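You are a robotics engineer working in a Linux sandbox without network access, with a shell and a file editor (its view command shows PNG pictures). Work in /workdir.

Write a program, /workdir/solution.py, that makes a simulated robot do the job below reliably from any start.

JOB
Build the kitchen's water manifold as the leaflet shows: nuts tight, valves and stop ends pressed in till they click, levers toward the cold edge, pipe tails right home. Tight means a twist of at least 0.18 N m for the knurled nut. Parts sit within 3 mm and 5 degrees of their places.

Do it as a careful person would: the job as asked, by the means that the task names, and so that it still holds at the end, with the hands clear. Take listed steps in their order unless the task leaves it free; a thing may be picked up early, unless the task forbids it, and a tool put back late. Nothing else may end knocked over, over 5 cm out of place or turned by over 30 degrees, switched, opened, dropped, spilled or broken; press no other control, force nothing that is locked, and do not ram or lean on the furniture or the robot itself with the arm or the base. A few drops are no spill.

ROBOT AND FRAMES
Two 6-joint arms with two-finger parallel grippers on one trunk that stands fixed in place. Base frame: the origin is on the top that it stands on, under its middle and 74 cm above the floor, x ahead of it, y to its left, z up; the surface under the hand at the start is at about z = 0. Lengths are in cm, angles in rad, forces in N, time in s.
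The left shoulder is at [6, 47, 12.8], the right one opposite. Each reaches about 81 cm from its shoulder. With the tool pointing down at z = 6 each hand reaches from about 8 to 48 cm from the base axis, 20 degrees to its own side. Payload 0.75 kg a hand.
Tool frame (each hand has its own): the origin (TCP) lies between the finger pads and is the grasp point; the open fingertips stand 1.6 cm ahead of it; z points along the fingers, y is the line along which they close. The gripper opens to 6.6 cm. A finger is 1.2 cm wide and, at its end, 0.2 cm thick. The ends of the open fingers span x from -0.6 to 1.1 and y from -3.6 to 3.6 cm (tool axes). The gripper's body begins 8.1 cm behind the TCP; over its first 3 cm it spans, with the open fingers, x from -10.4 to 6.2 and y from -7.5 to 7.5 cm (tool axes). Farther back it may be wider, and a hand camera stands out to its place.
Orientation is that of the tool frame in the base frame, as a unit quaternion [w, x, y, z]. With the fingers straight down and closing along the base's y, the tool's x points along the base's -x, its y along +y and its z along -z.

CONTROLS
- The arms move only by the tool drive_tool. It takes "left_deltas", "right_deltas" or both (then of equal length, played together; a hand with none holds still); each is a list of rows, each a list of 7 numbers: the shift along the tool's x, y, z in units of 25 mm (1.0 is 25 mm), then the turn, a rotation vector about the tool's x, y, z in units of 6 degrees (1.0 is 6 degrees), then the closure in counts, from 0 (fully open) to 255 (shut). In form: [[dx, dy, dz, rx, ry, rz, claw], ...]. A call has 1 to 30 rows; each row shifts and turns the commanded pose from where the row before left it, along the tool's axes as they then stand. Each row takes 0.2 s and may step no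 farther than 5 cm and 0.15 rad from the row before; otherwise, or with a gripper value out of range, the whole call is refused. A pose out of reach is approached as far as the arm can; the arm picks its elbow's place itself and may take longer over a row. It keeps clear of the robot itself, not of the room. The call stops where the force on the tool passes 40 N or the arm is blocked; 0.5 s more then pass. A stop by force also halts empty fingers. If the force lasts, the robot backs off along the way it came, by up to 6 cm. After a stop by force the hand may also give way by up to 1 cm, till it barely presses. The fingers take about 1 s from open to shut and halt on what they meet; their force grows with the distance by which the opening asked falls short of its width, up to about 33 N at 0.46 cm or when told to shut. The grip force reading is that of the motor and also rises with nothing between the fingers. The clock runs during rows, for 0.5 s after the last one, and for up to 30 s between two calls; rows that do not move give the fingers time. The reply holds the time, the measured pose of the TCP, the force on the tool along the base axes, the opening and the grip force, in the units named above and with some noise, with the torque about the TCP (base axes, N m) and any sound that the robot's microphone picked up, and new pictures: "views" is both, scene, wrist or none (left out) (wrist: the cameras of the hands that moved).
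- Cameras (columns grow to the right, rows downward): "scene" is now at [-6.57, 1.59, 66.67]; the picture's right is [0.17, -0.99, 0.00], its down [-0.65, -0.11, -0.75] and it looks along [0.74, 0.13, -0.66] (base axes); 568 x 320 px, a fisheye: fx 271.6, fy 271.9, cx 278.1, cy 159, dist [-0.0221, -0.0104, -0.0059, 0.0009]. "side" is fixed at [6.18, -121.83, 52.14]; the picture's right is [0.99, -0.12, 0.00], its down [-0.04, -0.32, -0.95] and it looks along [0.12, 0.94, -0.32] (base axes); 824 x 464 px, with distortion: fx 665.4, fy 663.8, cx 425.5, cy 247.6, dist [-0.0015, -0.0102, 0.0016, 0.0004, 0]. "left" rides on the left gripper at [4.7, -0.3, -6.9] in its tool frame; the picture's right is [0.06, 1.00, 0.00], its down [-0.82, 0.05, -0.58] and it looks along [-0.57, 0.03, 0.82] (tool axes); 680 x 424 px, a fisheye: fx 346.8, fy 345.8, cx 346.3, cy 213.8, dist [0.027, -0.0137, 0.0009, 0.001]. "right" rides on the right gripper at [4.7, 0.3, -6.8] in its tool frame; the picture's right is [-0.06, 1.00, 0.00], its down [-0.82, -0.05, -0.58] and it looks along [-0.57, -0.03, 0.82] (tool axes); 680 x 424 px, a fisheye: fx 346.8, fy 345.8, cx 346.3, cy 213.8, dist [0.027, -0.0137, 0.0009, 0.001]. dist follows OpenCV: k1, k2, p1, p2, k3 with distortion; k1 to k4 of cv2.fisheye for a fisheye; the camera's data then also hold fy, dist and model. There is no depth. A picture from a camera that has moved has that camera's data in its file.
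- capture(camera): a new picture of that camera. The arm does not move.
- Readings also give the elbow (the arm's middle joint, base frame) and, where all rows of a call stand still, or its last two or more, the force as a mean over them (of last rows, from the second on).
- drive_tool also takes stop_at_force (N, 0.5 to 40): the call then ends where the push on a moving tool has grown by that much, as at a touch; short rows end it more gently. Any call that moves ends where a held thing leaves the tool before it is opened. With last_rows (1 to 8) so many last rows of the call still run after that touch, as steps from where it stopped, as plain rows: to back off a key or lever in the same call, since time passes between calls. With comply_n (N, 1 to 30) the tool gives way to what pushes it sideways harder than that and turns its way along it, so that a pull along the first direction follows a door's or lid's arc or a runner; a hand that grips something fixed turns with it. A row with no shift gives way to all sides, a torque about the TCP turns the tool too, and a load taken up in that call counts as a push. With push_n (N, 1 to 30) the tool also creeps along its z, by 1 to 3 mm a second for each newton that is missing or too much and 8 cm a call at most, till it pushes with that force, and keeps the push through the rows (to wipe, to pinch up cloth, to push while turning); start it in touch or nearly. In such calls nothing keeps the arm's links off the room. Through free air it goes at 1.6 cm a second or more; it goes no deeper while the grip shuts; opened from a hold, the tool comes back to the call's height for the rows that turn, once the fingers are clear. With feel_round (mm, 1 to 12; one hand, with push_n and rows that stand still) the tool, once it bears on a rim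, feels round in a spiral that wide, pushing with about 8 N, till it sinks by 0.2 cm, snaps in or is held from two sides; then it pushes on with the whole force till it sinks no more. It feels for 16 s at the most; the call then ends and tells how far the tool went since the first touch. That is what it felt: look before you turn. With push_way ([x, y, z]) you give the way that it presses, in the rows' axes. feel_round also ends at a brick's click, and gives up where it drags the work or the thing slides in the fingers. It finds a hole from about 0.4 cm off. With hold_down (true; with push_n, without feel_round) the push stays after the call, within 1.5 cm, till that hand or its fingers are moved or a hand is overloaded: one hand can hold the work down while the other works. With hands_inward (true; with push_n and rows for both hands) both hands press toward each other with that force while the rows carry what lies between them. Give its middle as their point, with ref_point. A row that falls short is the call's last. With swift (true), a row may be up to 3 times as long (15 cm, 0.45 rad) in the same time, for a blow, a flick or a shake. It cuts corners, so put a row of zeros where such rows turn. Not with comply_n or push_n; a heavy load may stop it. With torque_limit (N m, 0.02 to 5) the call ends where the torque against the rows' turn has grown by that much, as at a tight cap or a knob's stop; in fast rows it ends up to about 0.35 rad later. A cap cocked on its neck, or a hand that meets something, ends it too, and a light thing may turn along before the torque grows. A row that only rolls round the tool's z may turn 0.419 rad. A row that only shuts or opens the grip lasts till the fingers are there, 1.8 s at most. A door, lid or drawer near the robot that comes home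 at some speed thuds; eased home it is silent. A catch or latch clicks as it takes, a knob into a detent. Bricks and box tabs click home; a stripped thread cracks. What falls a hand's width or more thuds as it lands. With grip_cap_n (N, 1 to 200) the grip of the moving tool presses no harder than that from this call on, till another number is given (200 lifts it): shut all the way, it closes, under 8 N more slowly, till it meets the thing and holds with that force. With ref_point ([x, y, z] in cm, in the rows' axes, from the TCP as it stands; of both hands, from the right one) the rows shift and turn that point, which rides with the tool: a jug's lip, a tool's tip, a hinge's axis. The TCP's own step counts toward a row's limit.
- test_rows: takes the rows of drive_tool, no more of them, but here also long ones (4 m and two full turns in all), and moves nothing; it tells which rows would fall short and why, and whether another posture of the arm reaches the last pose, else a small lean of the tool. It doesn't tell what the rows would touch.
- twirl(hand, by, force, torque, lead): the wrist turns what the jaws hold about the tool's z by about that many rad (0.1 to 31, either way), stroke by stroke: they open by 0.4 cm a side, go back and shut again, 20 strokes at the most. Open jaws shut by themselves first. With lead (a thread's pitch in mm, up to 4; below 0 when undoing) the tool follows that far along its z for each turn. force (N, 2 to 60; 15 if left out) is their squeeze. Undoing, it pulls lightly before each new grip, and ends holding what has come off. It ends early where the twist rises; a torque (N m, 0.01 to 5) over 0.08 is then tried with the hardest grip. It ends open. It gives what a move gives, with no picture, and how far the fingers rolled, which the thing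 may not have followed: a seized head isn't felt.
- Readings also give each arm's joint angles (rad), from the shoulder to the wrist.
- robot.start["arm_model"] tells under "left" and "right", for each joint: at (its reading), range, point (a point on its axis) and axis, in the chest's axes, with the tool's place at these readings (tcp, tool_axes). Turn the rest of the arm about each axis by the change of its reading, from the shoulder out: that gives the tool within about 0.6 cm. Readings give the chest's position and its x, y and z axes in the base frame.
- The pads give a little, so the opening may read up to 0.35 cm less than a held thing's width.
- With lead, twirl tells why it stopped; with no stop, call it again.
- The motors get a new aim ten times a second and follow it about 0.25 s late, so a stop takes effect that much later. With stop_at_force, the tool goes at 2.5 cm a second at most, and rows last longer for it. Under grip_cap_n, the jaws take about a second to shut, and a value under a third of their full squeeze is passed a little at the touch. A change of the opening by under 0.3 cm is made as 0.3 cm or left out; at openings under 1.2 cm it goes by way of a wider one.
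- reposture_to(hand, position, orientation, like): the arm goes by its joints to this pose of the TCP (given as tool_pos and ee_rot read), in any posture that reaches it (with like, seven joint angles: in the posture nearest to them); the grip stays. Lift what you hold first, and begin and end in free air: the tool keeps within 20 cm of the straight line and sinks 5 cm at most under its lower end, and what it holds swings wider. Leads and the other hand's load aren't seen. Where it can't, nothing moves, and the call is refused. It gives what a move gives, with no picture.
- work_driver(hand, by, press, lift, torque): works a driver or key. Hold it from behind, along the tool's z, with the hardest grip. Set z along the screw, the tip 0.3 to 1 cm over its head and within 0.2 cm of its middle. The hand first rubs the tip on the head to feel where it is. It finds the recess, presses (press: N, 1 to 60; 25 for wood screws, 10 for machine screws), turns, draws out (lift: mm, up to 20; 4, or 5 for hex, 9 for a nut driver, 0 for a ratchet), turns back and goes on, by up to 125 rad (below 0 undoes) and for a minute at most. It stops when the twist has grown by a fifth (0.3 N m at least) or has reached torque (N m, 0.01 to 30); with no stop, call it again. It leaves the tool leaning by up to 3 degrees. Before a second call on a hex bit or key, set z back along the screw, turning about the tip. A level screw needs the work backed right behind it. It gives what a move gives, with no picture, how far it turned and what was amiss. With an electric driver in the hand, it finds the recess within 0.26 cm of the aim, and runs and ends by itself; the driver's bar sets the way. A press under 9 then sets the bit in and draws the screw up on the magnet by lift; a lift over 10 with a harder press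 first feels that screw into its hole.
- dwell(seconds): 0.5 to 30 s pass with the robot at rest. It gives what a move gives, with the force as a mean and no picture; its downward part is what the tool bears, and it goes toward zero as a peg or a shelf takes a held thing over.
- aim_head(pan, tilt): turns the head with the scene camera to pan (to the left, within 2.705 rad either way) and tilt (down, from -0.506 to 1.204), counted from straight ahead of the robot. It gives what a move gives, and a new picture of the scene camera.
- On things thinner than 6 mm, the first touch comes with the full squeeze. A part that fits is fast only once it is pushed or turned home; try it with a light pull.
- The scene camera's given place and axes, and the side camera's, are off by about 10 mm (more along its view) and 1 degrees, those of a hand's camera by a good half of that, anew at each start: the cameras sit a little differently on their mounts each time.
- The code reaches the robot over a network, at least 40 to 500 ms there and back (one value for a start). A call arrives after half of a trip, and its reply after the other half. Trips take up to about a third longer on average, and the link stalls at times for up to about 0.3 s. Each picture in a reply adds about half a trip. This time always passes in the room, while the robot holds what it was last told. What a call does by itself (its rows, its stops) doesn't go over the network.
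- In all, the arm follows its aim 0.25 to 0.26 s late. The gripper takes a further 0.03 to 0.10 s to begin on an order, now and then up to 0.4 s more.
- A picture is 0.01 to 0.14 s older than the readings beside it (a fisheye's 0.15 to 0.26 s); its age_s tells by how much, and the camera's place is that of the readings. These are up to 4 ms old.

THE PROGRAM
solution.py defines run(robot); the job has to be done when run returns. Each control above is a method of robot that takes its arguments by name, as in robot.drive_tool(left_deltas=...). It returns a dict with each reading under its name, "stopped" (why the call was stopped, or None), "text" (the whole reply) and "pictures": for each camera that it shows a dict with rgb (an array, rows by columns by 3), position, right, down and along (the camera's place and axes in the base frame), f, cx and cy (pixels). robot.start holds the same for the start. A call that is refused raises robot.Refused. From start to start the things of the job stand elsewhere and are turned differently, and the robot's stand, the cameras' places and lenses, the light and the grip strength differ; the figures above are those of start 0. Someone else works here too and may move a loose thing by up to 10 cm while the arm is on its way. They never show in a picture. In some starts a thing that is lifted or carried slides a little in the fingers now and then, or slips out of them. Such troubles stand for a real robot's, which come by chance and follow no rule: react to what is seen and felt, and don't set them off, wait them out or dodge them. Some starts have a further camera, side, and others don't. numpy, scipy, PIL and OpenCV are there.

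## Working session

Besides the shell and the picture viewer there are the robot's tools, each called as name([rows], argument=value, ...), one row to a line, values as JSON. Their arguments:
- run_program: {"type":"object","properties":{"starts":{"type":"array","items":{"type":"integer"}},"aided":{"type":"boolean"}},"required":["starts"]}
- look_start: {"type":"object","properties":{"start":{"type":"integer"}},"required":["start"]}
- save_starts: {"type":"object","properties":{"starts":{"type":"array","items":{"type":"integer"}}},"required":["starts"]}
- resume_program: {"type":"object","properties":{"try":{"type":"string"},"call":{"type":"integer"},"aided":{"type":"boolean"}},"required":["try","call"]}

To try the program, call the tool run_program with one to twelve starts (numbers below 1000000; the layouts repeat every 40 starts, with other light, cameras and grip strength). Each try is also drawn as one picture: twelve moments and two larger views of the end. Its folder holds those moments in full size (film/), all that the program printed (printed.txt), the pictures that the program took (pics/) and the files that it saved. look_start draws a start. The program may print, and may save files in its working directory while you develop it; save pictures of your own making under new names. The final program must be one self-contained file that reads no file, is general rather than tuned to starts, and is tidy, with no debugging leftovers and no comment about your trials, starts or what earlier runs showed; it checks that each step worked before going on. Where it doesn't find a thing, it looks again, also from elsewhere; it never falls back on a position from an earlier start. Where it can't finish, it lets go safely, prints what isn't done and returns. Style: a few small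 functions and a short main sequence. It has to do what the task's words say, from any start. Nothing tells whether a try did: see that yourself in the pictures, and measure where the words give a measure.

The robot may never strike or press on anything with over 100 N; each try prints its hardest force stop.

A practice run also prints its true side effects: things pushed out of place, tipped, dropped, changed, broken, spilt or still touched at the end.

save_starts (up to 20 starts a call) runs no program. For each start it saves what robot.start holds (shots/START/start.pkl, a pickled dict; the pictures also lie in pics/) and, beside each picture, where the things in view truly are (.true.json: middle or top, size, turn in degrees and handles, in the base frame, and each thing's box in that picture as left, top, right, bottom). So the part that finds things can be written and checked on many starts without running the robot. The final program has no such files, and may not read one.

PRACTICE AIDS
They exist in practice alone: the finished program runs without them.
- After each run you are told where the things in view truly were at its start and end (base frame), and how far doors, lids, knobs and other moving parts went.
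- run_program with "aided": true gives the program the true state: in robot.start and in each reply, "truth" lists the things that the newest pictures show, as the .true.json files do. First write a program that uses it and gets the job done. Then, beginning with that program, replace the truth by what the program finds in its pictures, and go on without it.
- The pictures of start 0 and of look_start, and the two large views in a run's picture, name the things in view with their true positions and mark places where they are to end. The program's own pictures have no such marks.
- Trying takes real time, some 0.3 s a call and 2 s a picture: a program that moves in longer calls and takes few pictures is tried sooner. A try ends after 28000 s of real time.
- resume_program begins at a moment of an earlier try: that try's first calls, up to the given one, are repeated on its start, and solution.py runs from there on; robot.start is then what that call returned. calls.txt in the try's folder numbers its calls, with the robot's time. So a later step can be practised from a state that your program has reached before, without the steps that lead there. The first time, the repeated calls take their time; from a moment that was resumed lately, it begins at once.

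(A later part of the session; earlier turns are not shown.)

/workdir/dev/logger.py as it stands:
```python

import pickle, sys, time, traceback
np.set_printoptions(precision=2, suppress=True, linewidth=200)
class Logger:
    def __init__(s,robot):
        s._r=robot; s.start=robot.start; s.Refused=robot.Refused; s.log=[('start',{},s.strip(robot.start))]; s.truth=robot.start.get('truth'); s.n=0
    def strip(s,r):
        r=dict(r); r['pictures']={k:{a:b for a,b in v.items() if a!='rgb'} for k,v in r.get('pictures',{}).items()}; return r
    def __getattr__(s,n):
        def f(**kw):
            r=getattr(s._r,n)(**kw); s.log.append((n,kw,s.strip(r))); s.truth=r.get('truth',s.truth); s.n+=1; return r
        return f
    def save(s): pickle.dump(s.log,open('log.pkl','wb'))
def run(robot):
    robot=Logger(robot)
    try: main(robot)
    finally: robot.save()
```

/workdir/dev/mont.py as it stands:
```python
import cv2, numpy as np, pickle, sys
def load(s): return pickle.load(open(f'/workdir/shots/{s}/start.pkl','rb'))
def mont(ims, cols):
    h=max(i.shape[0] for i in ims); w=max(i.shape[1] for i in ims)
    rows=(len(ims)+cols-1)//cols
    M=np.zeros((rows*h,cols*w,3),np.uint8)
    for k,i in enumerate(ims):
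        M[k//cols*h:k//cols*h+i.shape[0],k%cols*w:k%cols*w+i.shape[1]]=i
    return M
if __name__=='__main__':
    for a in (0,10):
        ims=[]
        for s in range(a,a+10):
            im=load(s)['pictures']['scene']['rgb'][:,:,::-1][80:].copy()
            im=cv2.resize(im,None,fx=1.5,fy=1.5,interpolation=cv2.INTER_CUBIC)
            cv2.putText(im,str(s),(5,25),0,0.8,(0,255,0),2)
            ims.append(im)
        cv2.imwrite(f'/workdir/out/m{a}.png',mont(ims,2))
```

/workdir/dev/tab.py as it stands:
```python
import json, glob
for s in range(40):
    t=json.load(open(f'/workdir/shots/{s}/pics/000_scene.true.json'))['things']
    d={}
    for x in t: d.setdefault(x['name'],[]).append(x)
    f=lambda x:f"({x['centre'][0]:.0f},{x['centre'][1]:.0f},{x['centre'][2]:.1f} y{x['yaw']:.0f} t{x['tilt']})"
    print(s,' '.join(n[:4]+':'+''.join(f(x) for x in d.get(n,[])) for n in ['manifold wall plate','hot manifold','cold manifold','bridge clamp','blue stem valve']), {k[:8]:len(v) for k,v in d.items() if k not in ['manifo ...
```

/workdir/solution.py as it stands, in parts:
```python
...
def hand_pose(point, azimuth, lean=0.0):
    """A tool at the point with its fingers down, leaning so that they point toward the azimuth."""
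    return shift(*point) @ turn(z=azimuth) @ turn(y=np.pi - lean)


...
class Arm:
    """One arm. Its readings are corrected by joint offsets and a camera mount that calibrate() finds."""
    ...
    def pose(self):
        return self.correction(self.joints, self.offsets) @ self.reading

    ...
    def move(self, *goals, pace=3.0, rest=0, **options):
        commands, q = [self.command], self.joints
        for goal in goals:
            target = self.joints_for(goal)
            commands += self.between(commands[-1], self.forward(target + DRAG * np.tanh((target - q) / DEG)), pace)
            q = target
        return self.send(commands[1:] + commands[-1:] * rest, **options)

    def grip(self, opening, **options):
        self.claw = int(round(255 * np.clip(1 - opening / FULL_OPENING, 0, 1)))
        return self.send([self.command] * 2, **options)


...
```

View /workdir/start0/pics/000_scene.png

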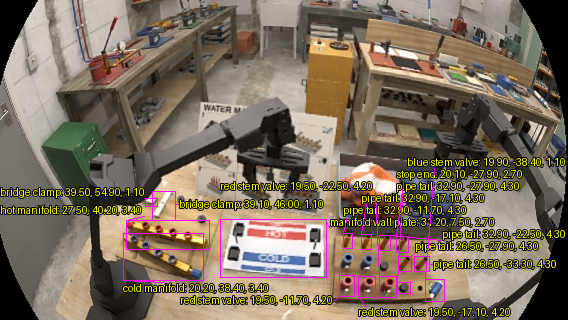

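```bash
cd /workdir; ls runs/005_start0 runs/005_start0/pics; python3 dev/tab.py | head -50
```

```text
runs/005_start0:
calls.txt
film
film.png
pics
printed.txt
solution.py

runs/005_start0/pics:
000_left.json
000_left.png
000_right.json
000_right.png
000_scene.json
000_scene.png
000_side.json
000_side.png
002_left.json
002_left.png
005_left.json
005_left.png
008_left.json
008_left.png
010_left.json
010_left.png
013_left.json
013_left.png
015_left.json
015_left.png
018_left.json
018_left.png
020_left.json
020_left.png
022_left.json
022_left.png
025_left.json
025_left.png
027_left.json
027_left.png
030_right.json
030_right.png
032_right.json
032_right.png
035_right.json
035_right.png
037_right.json
037_right.png
039_right.json
039_right.png
042_right.json
042_right.png
045_right.json
045_right.png
0 mani:(31,8,2.7 y-86 t0) hot :(28,40,3.4 y-90 t0) cold:(20,38,3.4 y79 t0) brid:(39,46,1.1 y-179 t4)(40,55,1.1 y-96 t4) blue:(20,-38,1.1 y49 t90) {'pipe tai': 6, 'red stem': 3, 'stop end': 1}
1 mani:(25,11,2.7 y-171 t0) hot :(28,40,3.4 y-90 t0) cold:(21,50,3.2 y83 t3) brid:(35,54,1.1 y-96 t4)(42,49,1.1 y120 t4) blue:(22,-40,1.1 y-62 t90) {'pipe tai': 6, 'red stem': 3, 'stop end': 1}
2 mani:(23,10,2.7 y175 t0) hot :(28,40,3.4 y-90 t0) cold:(21,40,3.4 y-90 t0) brid:(34,30,1.1 y74 t4)(40,46,1.5 y-90 t0) blue:(15,-34,1.3 y-26 t90) {'pipe tai': 6, 'red stem': 3, 'stop end': 1}
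3 mani:(33,4,2.7 y-86 t0) hot :(32,35,3.4 y-90 t0) cold:(26,35,3.4 y-90 t0) brid:(40,41,1.5 y-90 t0)(46,42,1.5 y-112 t0) blue:(23,-47,1.1 y-92 t90) {'pipe tai': 6, 'red stem': 3, 'stop end': 1}
4 mani:(20,-1,2.7 y-1 t0) hot :(27,40,3.3 y82 t2) cold:(21,37,3.4 y-88 t0) brid:(34,41,1.5 y-90 t0)(42,46,1.1 y-93 t4) blue:(20,-43,1.1 y60 t90) {'pipe tai': 6, 'red stem': 3, 'stop end': 1}
5 mani:(23,4,2.7 y-19 t0) hot :(32,34,3.4 y91 t0) cold:(25,41,3.3 y-82 t2) brid:(40,41,1.5 y-90 t0)(45,41,1.5 y-90 t0) blue:(26,-44,1.4 y79 t90) {'pipe tai': 6, 'red stem': 3, 'stop end': 1}
6 mani:(29,7,2.7 y7 t0) hot :(32,35,3.4 y-90 t0) cold:(26,35,3.4 y-90 t0) brid:(40,41,1.5 y-90 t0)(47,49,0.7 y113 t0) blue:(22,-45,1.1 y-94 t90) {'pipe tai': 6, 'red stem': 3, 'stop end': 1}
7 mani:(30,13,2.7 y-6 t0) hot :(32,40,3.4 y-90 t0) cold:(26,40,3.4 y-90 t0) brid:(40,46,1.5 y-90 t0)(48,50,1.1 y147 t4) blue:(27,-38,1.1 y84 t90) {'pipe tai': 6, 'red stem': 3, 'stop end': 1}
8 mani:(27,8,2.7 y-90 t0) hot :(28,40,3.4 y-90 t0) cold:(21,40,3.4 y-90 t0) brid:(33,44,1.5 y-75 t0)(42,55,0.7 y127 t0) blue:(19,-38,1.3 y90 t90) {'pipe tai': 6, 'red stem': 3, 'stop end': 1}
9 mani:(21,8,2.7 y73 t0) hot :(28,40,3.4 y-90 t0) cold:(21,40,3.4 y-90 t0) brid:(34,46,1.5 y-90 t0)(42,54,1.1 y-104 t4) blue:(22,-43,1.1 y-120 t90) {'pipe tai': 6, 'red stem': 3, 'stop end': 1}
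10 mani:(28,-2,2.7 y-96 t0) hot :(33,32,3.4 y-79 t0) cold:(26,30,3.4 y-90 t0) brid:(46,45,1.1 y8 t4)(45,36,1.5 y-90 t0) blue:(19,-46,1.4 y-161 t90) {'pipe tai': 6, 'red stem': 3, 'stop end': 1}
11 mani:(35,4,2.7 y-77 t0) hot :(32,35,3.4 y-90 t0) cold:(26,35,3.4 y-90 t0) brid:(40,41,1.5 y-90 t0)(48,39,1.1 y-179 t4) blue:(23,-45,1.1 y60 t90) {'pipe tai': 6, 'red stem': 3, 'stop end': 1}
12 mani:(26,7,2.7 y12 t0) hot :(28,40,3.4 y-90 t0) cold:(21,40,3.4 y-90 t0) brid:(34,46,1.5 y-90 t0)(43,43,1.1 y-40 t4) blue:(23,-39,1.1 y80 t90) {'pipe tai': 6, 'red stem': 3, 'stop end': 1}
13 mani:(30,9,2.7 y-101 t0) hot :(28,40,3.4 y-90 t0) cold:(18,40,3.4 y-95 t0) brid:(35,39,1.5 y-104 t0)(41,53,1.1 y-123 t4) blue:(23,-41,1.1 y86 t90) {'pipe tai': 6, 'red stem': 3, 'stop end': 1}
14 mani:(26,8,2.7 y15 t0) hot :(28,40,3.4 y-90 t0) cold:(21,40,3.4 y-90 t0) brid:(34,46,1.5 y-90 t0)(43,50,1.1 y-124 t4) blue:(23,-43,1.1 y-178 t90) {'pipe tai': 6, 'red stem': 3, 'stop end': 1}
15 mani:(26,8,2.7 y-94 t0) hot :(28,40,3.4 y-90 t0) cold:(21,40,3.4 y-90 t0) brid:(32,38,1.5 y-81 t0)(42,49,1.1 y-54 t4) blue:(20,-41,1.1 y151 t90) {'pipe tai': 6, 'red stem': 3, 'stop end': 1}
16 mani:(29,0,2.7 y164 t0) hot :(32,35,3.4 y-90 t0) cold:(24,38,3.3 y-105 t1) brid:(40,41,1.5 y-90 t0)(45,41,1.5 y-90 t0) blue:(20,-47,1.1 y-136 t90) {'pipe tai': 6, 'red stem': 3, 'stop end': 1}
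17 mani:(31,-6,2.7 y-84 t0) hot :(32,25,3.4 y-90 t0) cold:(26,25,3.4 y-90 t0) brid:(42,28,1.5 y-20 t0)(48,37,1.1 y-161 t4) blue:(21,-52,1.3 y-10 t90) {'pipe tai': 6, 'red stem': 3, 'stop end': 1}
18 mani:(32,4,2.7 y-83 t0) hot :(28,35,3.4 y-90 t0) cold:(21,35,3.4 y-90 t0) brid:(34,41,1.5 y-90 t0)(41,48,1.1 y-81 t4) blue:(22,-48,1.1 y-165 t90) {'pipe tai': 6, 'red stem': 3, 'stop end': 1}
19 mani:(29,3,2.7 y-18 t0) hot :(32,35,3.4 y-90 t0) cold:(25,39,3.3 y86 t2) brid:(39,45,1.1 y-90 t4)(42,36,1.5 y-179 t0) blue:(18,-36,1.1 y134 t90) {'pipe tai': 6, 'red stem': 3, 'stop end': 1}
20 mani:(30,2,2.7 y-11 t0) hot :(32,35,3.4 y-90 t0) cold:(24,42,3.4 y-107 t2) brid:(48,47,1.1 y164 t4)(48,38,1.1 y-24 t4) blue:(24,-45,1.4 y60 t90) {'pipe tai': 6, 'red stem': 3, 'stop end': 1}
21 mani:(30,2,2.7 y171 t0) hot :(32,35,3.4 y-90 t0) cold:(23,34,3.4 y-96 t0) brid:(41,44,1.5 y91 t0)(48,49,0.7 y121 t0) blue:(28,-50,1.1 y-128 t90) {'pipe tai': 6, 'red stem': 3, 'stop end': 1}
22 mani:(29,4,2.7 y154 t0) hot :(32,35,3.4 y-90 t0) cold:(25,34,3.4 y104 t0) brid:(40,41,1.5 y-90 t0)(45,41,1.5 y-90 t0) blue:(28,-46,1.1 y-158 t90) {'pipe tai': 6, 'red stem': 3, 'stop end': 1}
23 mani:(27,7,2.7 y-92 t0) hot :(27,43,3.4 y-100 t0) cold:(21,40,3.4 y-90 t0) brid:(39,55,1.1 y7 t4)(40,46,1.5 y-90 t0) blue:(25,-38,1.1 y49 t90) {'pipe tai': 6, 'red stem': 3, 'stop end': 1}
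24 mani:(24,5,2.7 y-167 t0) hot :(32,35,3.4 y-90 t0) cold:(27,42,3.4 y-84 t2) brid:(38,35,1.5 y103 t0)(47,48,1.1 y-109 t4) blue:(20,-41,1.3 y-3 t90) {'pipe tai': 6, 'red stem': 3, 'stop end': 1}
25 mani:(27,4,2.7 y-5 t0) hot :(32,35,3.4 y-90 t0) cold:(23,44,3.3 y-70 t3) brid:(40,48,1.1 y112 t4)(45,41,1.5 y-90 t0) blue:(21,-48,1.1 y-129 t90) {'pipe tai': 6, 'red stem': 3, 'stop end': 1}
26 mani:(34,3,2.7 y-83 t0) hot :(31,34,3.4 y90 t0) cold:(25,36,3.4 y-88 t0) brid:(37,27,1.5 y-94 t0)(40,44,1.5 y-95 t0) blue:(27,-48,1.1 y-85 t90) {'pipe tai': 6, 'red stem': 3, 'stop end': 1}
27 mani:(25,3,2.7 y-103 t0) hot :(32,35,3.4 y-90 t0) cold:(26,35,3.4 y-90 t0) brid:(39,48,1.1 y-100 t4)(47,46,1.1 y-128 t4) blue:(24,-44,1.1 y-89 t90) {'pipe tai': 6, 'red stem': 3, 'stop end': 1}
28 mani:(32,3,2.7 y-98 t0) hot :(32,34,3.4 y-90 t0) cold:(25,34,3.4 y-90 t0) brid:(39,45,1.1 y78 t4)(46,40,1.5 y70 t0) blue:(20,-45,1.1 y-151 t90) {'pipe tai': 6, 'red stem': 3, 'stop end': 1}
29 mani:(33,-2,2.7 y-80 t0) hot :(32,32,3.4 y-91 t0) cold:(23,42,3.2 y-69 t3) brid:(38,41,1.1 y100 t4)(50,41,0.7 y-82 t180) blue:(28,-51,1.1 y-67 t90) {'pipe tai': 6, 'red stem': 3, 'stop end': 1}
30 mani:(30,0,2.7 y1 t0) hot :(31,44,3.2 y-92 t3) cold:(25,34,3.4 y-92 t0) brid:(39,40,1.5 y-92 t0)(45,40,1.5 y-92 t0) blue:(31,-46,1.1 y-5 t90) {'pipe tai': 6, 'red stem': 3, 'stop end': 1}
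31 mani:(33,-1,2.7 y93 t0) hot :(32,30,3.4 y-90 t0) cold:(26,30,3.4 y-90 t0) brid:(40,36,1.5 y-90 t0)(45,45,1.1 y-88 t4) blue:(31,-53,1.1 y1 t90) {'pipe tai': 6, 'red stem': 3, 'stop end': 1}
32 mani:(29,3,2.7 y-99 t0) hot :(32,37,3.4 y-90 t0) cold:(25,37,3.4 y-90 t0) brid:(39,46,1.1 y93 t4)(48,43,1.1 y46 t4) blue:(24,-38,4.2 y-90 t0) {'pipe tai': 6, 'red stem': 3, 'stop end': 1}
33 mani:(26,11,2.7 y-10 t0) hot :(30,46,3.4 y-88 t2) cold:(23,41,3.4 y-93 t0) brid:(38,30,1.1 y-91 t4)(44,44,1.5 y64 t0) blue:(28,-39,1.1 y130 t90) {'pipe tai': 6, 'red stem': 3, 'stop end': 1}
34 mani:(32,1,2.7 y-9 t0) hot :(32,35,3.4 y-90 t0) cold:(28,40,3.3 y90 t2) brid:(40,50,1.1 y-55 t4)(47,37,1.1 y147 t4) blue:(25,-49,1.1 y-28 t90) {'pipe tai': 6, 'red stem': 3, 'stop end': 1}
35 mani:(23,13,2.7 y12 t0) hot :(28,40,3.4 y-90 t0) cold:(21,40,3.4 y-90 t0) brid:(34,46,1.5 y-90 t0)(40,46,1.5 y-90 t0) blue:(21,-42,1.1 y17 t90) {'pipe tai': 6, 'red stem': 3, 'stop end': 1}
36 mani:(30,2,2.7 y24 t0) hot :(33,40,3.3 y-98 t2) cold:(26,35,3.4 y-90 t0) brid:(40,41,1.5 y-90 t0)(45,45,1.1 y66 t4) blue:(24,-46,1.1 y73 t90) {'pipe tai': 6, 'red stem': 3, 'stop end': 1}
37 mani:(30,10,2.7 y-83 t0) hot :(28,40,3.4 y-90 t0) cold:(21,40,3.4 y-90 t0) brid:(34,51,1.1 y105 t4)(42,50,0.7 y-69 t0) blue:(19,-42,1.1 y-8 t90) {'pipe tai': 6, 'red stem': 3, 'stop end': 1}
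38 mani:(27,6,2.7 y-7 t0) hot :(32,37,3.4 y-89 t0) cold:(27,39,3.3 y94 t0) brid:(38,38,1.5 y100 t0)(48,37,1.1 y82 t4) blue:(26,-47,1.1 y5 t90) {'pipe tai': 6, 'red stem': 3, 'stop end': 1}
39 mani:(28,4,2.7 y11 t0) hot :(33,40,3.3 y88 t2) cold:(23,41,3.4 y71 t0) brid:(40,41,1.5 y-90 t0)(47,41,1.1 y-120 t4) blue:(22,-47,1.1 y-82 t90) {'pipe tai': 6, 'red stem': 3, 'stop end': 1}
```

```bash
cd /workdir; python3 -c "
import sys; sys.path.insert(0,'dev')
from mont import *
ims=[cv2.imread(f'runs/005_start0/pics/{n}.png') for n in ['013_left','018_left','022_left','035_right','039_right','045_right']]
cv2.imwrite('out/a.png',mont(ims,2))
"
```

```text
(no output)
```

View /workdir/out/a.png

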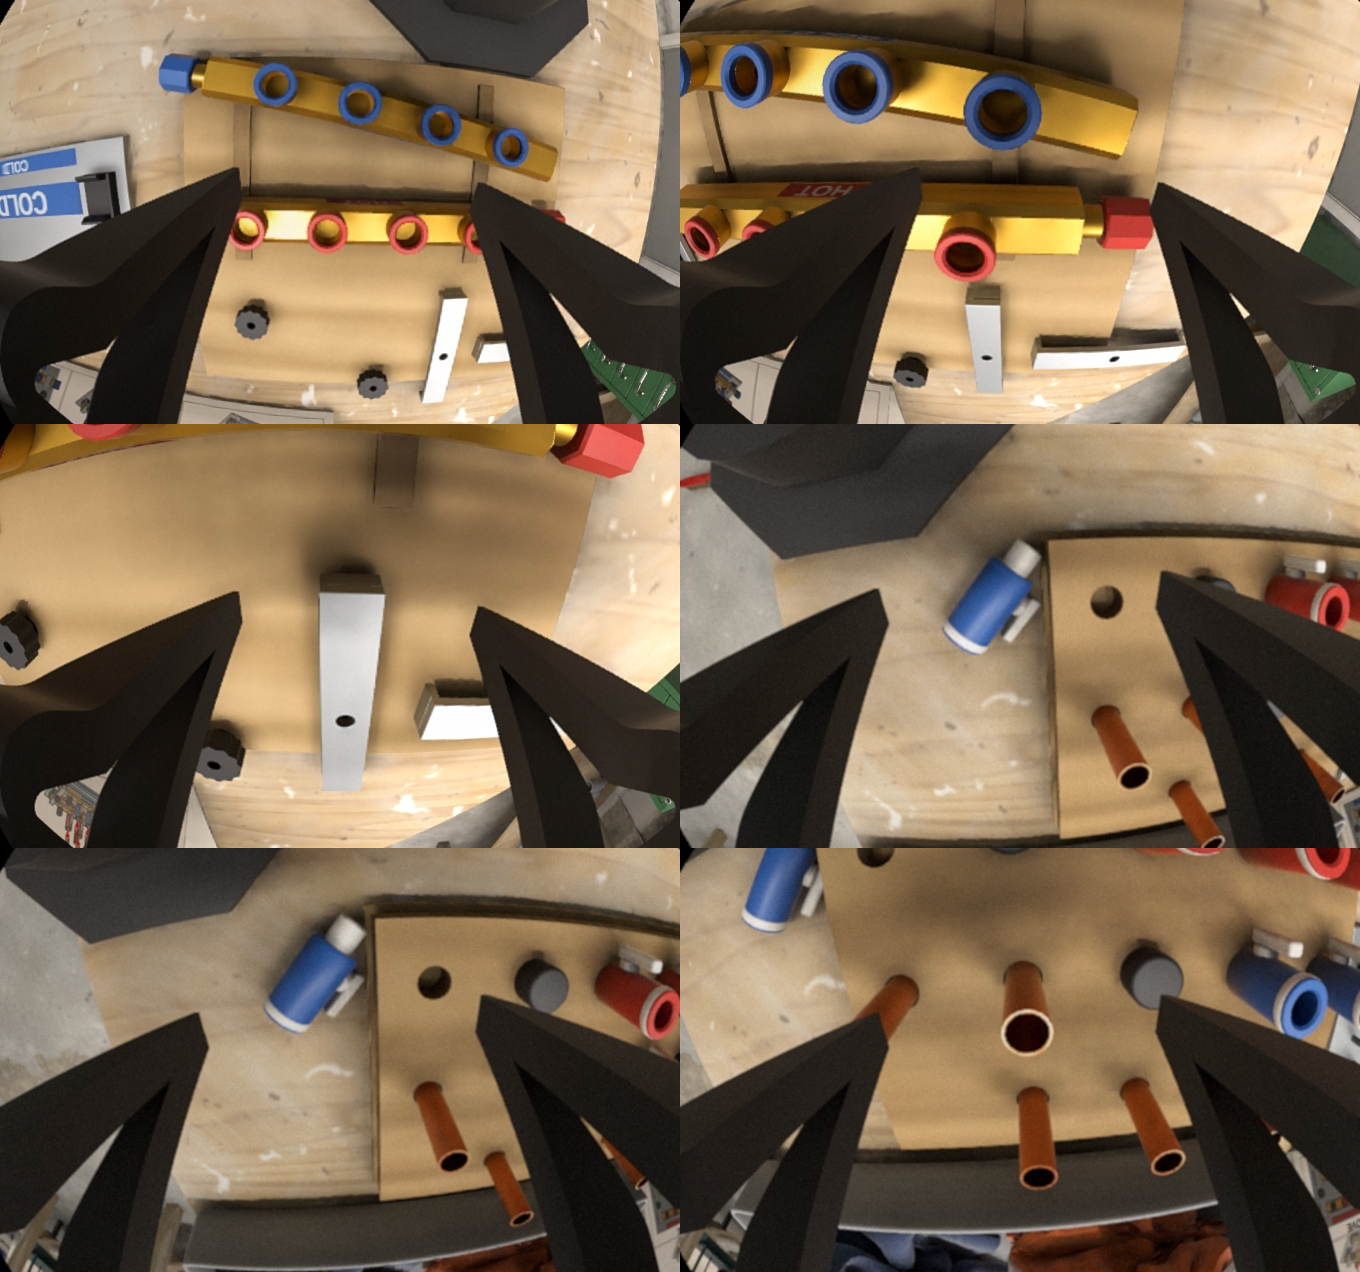

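```bash
cd /workdir; cat dev/cal3.py | head -60; python3 -c "
import sys; sys.path.insert(0,'dev')
from mont import *
ims=[cv2.resize(load(s)['pictures']['right']['rgb'][:,:,::-1],None,fx=.36,fy=.36,interpolation=cv2.INTER_AREA) for s in range(0,40)]
cv2.imwrite('out/a.png',mont(ims,7))
st=load(0); print(st['arm_model']['left']['range']); print({k:v for k,v in st['pictures']['left'].items() if k!='rgb'})
"; cat shots/0/pics/000_right.true.json | head -c 1200
```

```text
import sys; sys.path.insert(0,'/workdir/dev')
from c0 import *
import cal1
d=sys.argv[1]
log=loadrun(d); t=log[0][2]['truth'][0]; PL0=yawT(*t['centre'][:2],0,t['yaw'])
E=cal1.plate([8.5,2.6,5.4,6.7,8.1])[:276]
out=[]
for i,(n,kw,r) in enumerate(log[1:]):
    for side,p in r['pictures'].items():
        im=rgb(p).astype(np.float32)
        M=cal1.init(p,im,PL0,E); M,f,ok=fit(p,im,M,E,(14,10,7,4,3,2))
        tg,nn,ok,b=measure(p,im,M,E,2,6); g=lambda M:np.sum((proj(p,app(M,E[ok,:3]))-tg[ok])*nn[ok],1)
        Jm=np.array([(g(M@expT(1e-4*e))-g(M))/1e-4 for e in np.eye(6)]).T[abs(g(M))<1]
        if len(Jm)>100: out.append(dict(side=side,p=p,M=M,S=np.linalg.cholesky(Jm.T@Jm/.6**2+1e-6*np.eye(6)).T,q=aik(side,campose(p)@inv(MC[side]))))
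for side in ('left','right'):
    O=[o for o in out if o['side']==side]; G=np.array([grav(side,o['q']) for o in O]); print(side,len(O),'G range',G.min(0),G.max(0))
    def res(x,mode,w=True):
        PL=PL0@expT(np.r_[0,0,x[2:5],0]); C=MC[side]@expT(x[6:12]); R=[]
        for k,o in enumerate(O):
            dq=x[12:18]+mode[0]*x[18:24]*G[k]+mode[1]*x[24:30]*np.tanh(G[k]/.05)
            D=inv(o['M'])@inv(fk(side,o['q']+dq)@C)@PL; e=np.r_[logR(D[:3,:3]),D[:3,3]]
            R.append(o['S']@e if w else np.r_[np.degrees(e[:3]),e[3:]])
        return np.array(R)
    sig=np.r_[[.002]*2,.005,[.04]*3,[.01]*3,.4,.4,.9,[.05]*6,[.03]*6,[.03]*6]
    for mode in ((0,0),(1,0),(1,1)):
        o=least_squares(lambda x:np.r_[res(x,mode).ravel(),x/sig],np.zeros(30),loss='cauchy',f_scale=4,x_scale=sig)
        x=o.x; R=res(x,mode,False); print(mode,'cost %.0f'%o.cost,'rms deg/cm',1.48*np.median(abs(R),0),'cam',np.degrees(x[6:9]).round(2),x[9:12].round(2))
        print('  off',np.degrees(x[12:18]).round(2),'comp',np.degrees(x[18:24]).round(2),'bl',np.degrees(x[24:30]).round(2))
[[-3.05433, 3.05433], [-1.81514, 1.22173], [0.0, 0.0], [0.03491, 3.10669], [-3.05433, 3.05433], [-1.8326, 2.19911], [-3.05433, 3.05433]]
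{'position': array([29.79,  7.96, 27.93]), 'right': array([-0.0596,  0.9981,  0.0105]), 'down': array([0.8201, 0.0429, 0.5706]), 'along': array([ 0.5691,  0.0427, -0.8212]), 'f': 346.8, 'cx': 346.3, 'cy': 213.8, 'fy': 345.8, 'dist': array([ 0.027 , -0.0137,  0.0009,  0.001 ]), 'model': 'fisheye', 'age_s': 0.17}
{"time_s": 0.0, "things": [{"name": "manifold wall plate", "centre": [31.2, 7.5, 2.7], "size": [27.0, 17.0, 5.4], "yaw": -86.0, "tilt": 0, "foot_top_z": [0.0, 5.4], "box": [536, -93, 741, 132]}, {"name": "hot manifold", "centre": [27.5, 40.2, 3.4], "size": [27.3, 2.6, 4.3], "yaw": -90.0, "tilt": 0, "foot_top_z": [1.2, 5.5]}, {"name": "cold manifold", "centre": [20.2, 38.4, 3.4], "size": [27.3, 2.6, 4.3], "yaw": 79.0, "tilt": 0, "foot_top_z": [1.2, 5.5]}, {"name": "pipe tail", "centre": [26.5, -27.9, 4.3], "size": [1.5, 1.5, 7.0], "yaw": -180.0, "tilt": 0, "foot_top_z": [0.8, 7.8], "box": [385, -104, 428, -63]}, {"name": "pipe tail", "centre": [26.5, -33.3, 4.3], "size": [1.5, 1.5, 7.0], "yaw": -180.0, "tilt": 0, "foot_top_z": [0.8, 7.8], "box": [318, -104, 343, -65]}, {"name": "pipe tail", "centre": [32.9, -11.7, 4.3], "size": [1.5, 1.5, 7.0], "yaw": -180.0, "tilt": 0, "foot_top_z": [0.8, 7.8], "box": [552, -2, 609, 35]}, {"name": "pipe tail", "centre": [32.9, -17.1, 4.3], "size": [1.5, 1.5, 7.0], "yaw": -180.0, "tilt": 0, "foot_top_z": [0.8, 7.8], "box": [505, -11, 560, 24]}, {"name": "pipe tail", "centre": [32.9, -22.5, 4.3], "size": [1.5, 1.5, 7.0], "yaw": -180.0, "tilt": 0, "fo
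```

View /workdir/out/a.png

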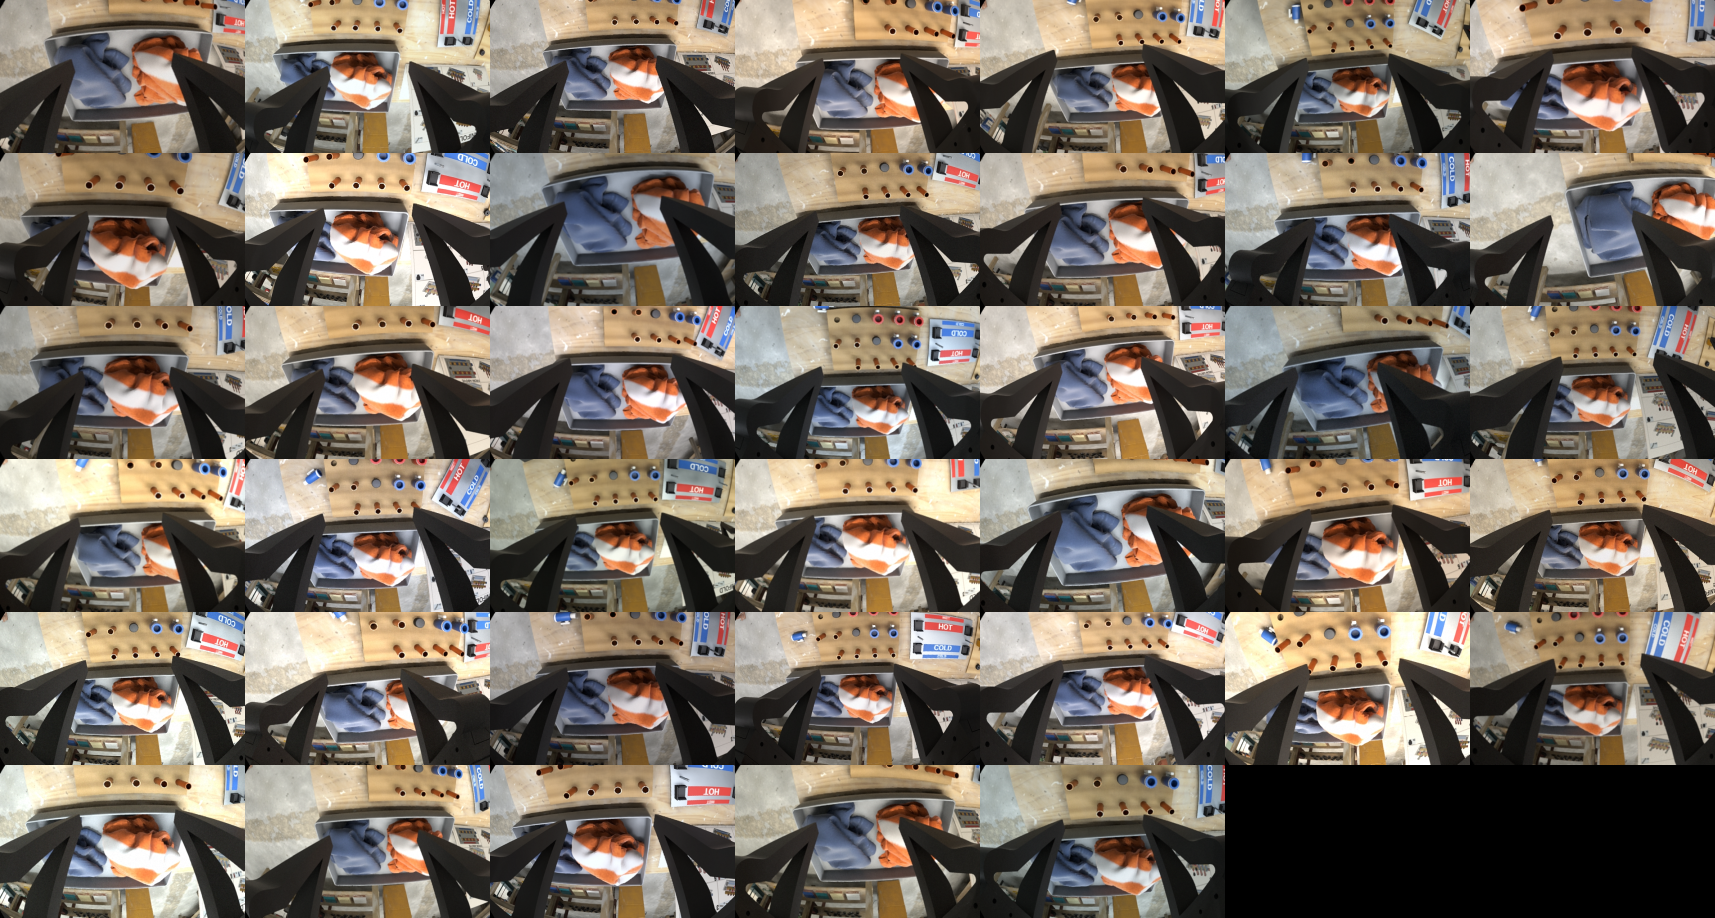

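```bash
cd /workdir; cat > dev/build.sh <<'E'
#!/bin/bash
# usage: build.sh [experiment.py]
cd /workdir
if [ -n "$1" ]; then cat src/[a-x]_*.py dev/logger.py "$@" > solution.py; else cat src/*.py > solution.py; fi
E
chmod +x dev/build.sh
cat > dev/e6.py <<'E'
def main(robot):
    L=Arm(robot,'left'); L.offsets=np.radians([-0.923,0.125,0.178,-1.183,2.94,0.316])
    L.grip(0)
    for p in ([16,20],[36,22]):
        L.move(hand_pose([*p,12],-.9)); L.move(hand_pose([*p,4],-.9))
        for k in range(7):
            L.move(hand_pose([*p,2.6-.5*k],-.9),pace=.3,rest=2); print(p,2.6-.5*k,L.pose[:3,3],L.force)
        L.move(hand_pose([*p,12],-.9))
    # push a cradle of the plate toward -y
    L.move(hand_pose([34.3,24,3.2],0)); 
    for y in (21,20,19,18,16,13):
        s=L.move(hand_pose([34.3,y,3.2],0),pace=.5,rest=2); print(y,L.pose[:3,3],L.force,s)
        if s: break
    L.move(hand_pose([34.3,24,15],0),views='scene')
E
dev/build.sh dev/e6.py
```

```text
(no output)
```

run_program(starts=[0], aided=true)

```text
start 0: the program ran to its end; ended at 53 s after 29 calls; force stops 8, the hardest at 49 N; side effects: none; picture: runs/009_start0/film.png
truly, at the start (base frame, cm): manifold wall plate middle [31.2, 7.5, 2.7], turned -86.0 degrees; hot manifold middle [27.5, 40.2, 3.4], turned -90.0 degrees; cold manifold middle [20.2, 38.4, 3.4], turned 79.0 degrees; pipe tail middle [26.5, -27.9, 4.3], turned -180.0 degrees; pipe tail middle [26.5, -33.3, 4.3], turned -180.0 degrees; pipe tail middle [32.9, -11.7, 4.3], turned -180.0 degrees; pipe tail middle [32.9, -17.1, 4.3], turned -180.0 degrees; pipe tail middle [32.9, -22.5, 4.3], turned -180.0 degrees; pipe tail middle [32.9, -27.9, 4.3], turned -180.0 degrees; bridge clamp middle [39.1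, 46.0, 1.1], turned -179.0 degrees; bridge clamp middle [39.5, 54.9, 1.1], turned -96.0 degrees; red stem valve middle [19.5, -11.7, 4.2], turned -90.0 degrees; red stem valve middle [19.5, -17.1, 4.2], turned -90.0 degrees; red stem valve middle [19.5, -22.5, 4.2], turned -90.0 degrees; stop end middle [20.1, -27.9, 2.7], turned -180.0 degrees; blue stem valve middle [19.9, -38.4, 1.1], turned 49.0 degrees
truly, at the end (base frame, cm): manifold wall plate middle [31.4, 4.1, 2.7], turned -92.0 degrees; hot manifold middle [27.5, 40.2, 3.4], turned -90.0 degrees; cold manifold middle [20.2, 38.4, 3.4], turned 79.0 degrees; pipe tail middle [26.2, -28.5, 4.3], turned 179.0 degrees; pipe tail middle [26.0, -33.9, 4.3], turned 179.0 degrees; pipe tail middle [33.0, -12.5, 4.3], turned 179.0 degrees; pipe tail middle [32.9, -17.8, 4.3], turned 179.0 degrees; pipe tail middle [32.7, -23.3, 4.3], turned 179.0 degrees; pipe tail middle [32.6, -28.7, 4.3], turned 179.0 degrees; bridge clamp middle [39.1, 46.0, 1.1], turned -179.0 degrees; bridge clamp middle [39.5, 54.9, 1.1], turned -96.0 degrees; red stem valve middle [19.7, -12.1, 4.2], turned -92.0 degrees; red stem valve middle [19.5, -17.5, 4.2], turned -91.0 degrees; red stem valve middle [19.4, -22.9, 4.2], turned -92.0 degrees; stop end middle [19.8, -28.3, 2.7], turned 178.0 degrees; blue stem valve middle [19.7, -38.8, 1.1], turned 48.0 degrees
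[16, 20] 2.6 [15.96 19.92  2.57] [-0.4 -0.8  4.7]
[16, 20] 2.1 [16.07 19.87  2.21] [-0.9  0.4  4.1]
[16, 20] 1.6 [16.09 19.82  1.67] [-0.7 -0.8  4.4]
[16, 20] 1.1 [16.1  19.81  1.56] [-0.6 -1.6 21.8]
[16, 20] 0.6000000000000001 [16.16 19.84  1.57] [ 1.4 -1.7  3.2]
[16, 20] 0.10000000000000009 [16.15 19.84  1.58] [-0.6 -0.5  4.9]
[16, 20] -0.3999999999999999 [16.14 19.85  1.58] [-0.4 -0.7  6.8]
[36, 22] 2.6 [35.77 22.    2.32] [ 0.6 -1.3  8.6]
[36, 22] 2.1 [35.86 21.95  2.32] [-0.4 -0.9 14.1]
[36, 22] 1.6 [35.85 21.96  2.31] [-7.6  3.7 22.1]
[36, 22] 1.1 [35.85 21.97  2.34] [-2.   1.7  4.4]
[36, 22] 0.6000000000000001 [35.9  21.95  2.35] [-0.2  1.3  2.5]
[36, 22] 0.10000000000000009 [36.06 21.85  2.34] [-2.3  0.4  3.9]
[36, 22] -0.3999999999999999 [36.1  21.8   2.34] [-1.1  2.4  4.3]
21 [34.32 21.28  3.01] [-7.9 10.4  1. ] None
20 [34.4  21.11  3.07] [-12.7  22.    4.5] None
19 [34.8  20.61  3.12] [-10.8  26.3   9.1] None
18 [35.26 19.76  3.13] [-6.9 28.  10. ] None
16 [35.7  18.13  3.16] [-5.5 31.  12.2] None
13 [35.98 17.4   3.19] [ 4.  -3.9  7. ] stopped in row 4 (left hand): the force on the tool passed its limit at 40 N (the readings are from after the stop); the commanded pose is now the measured one
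```

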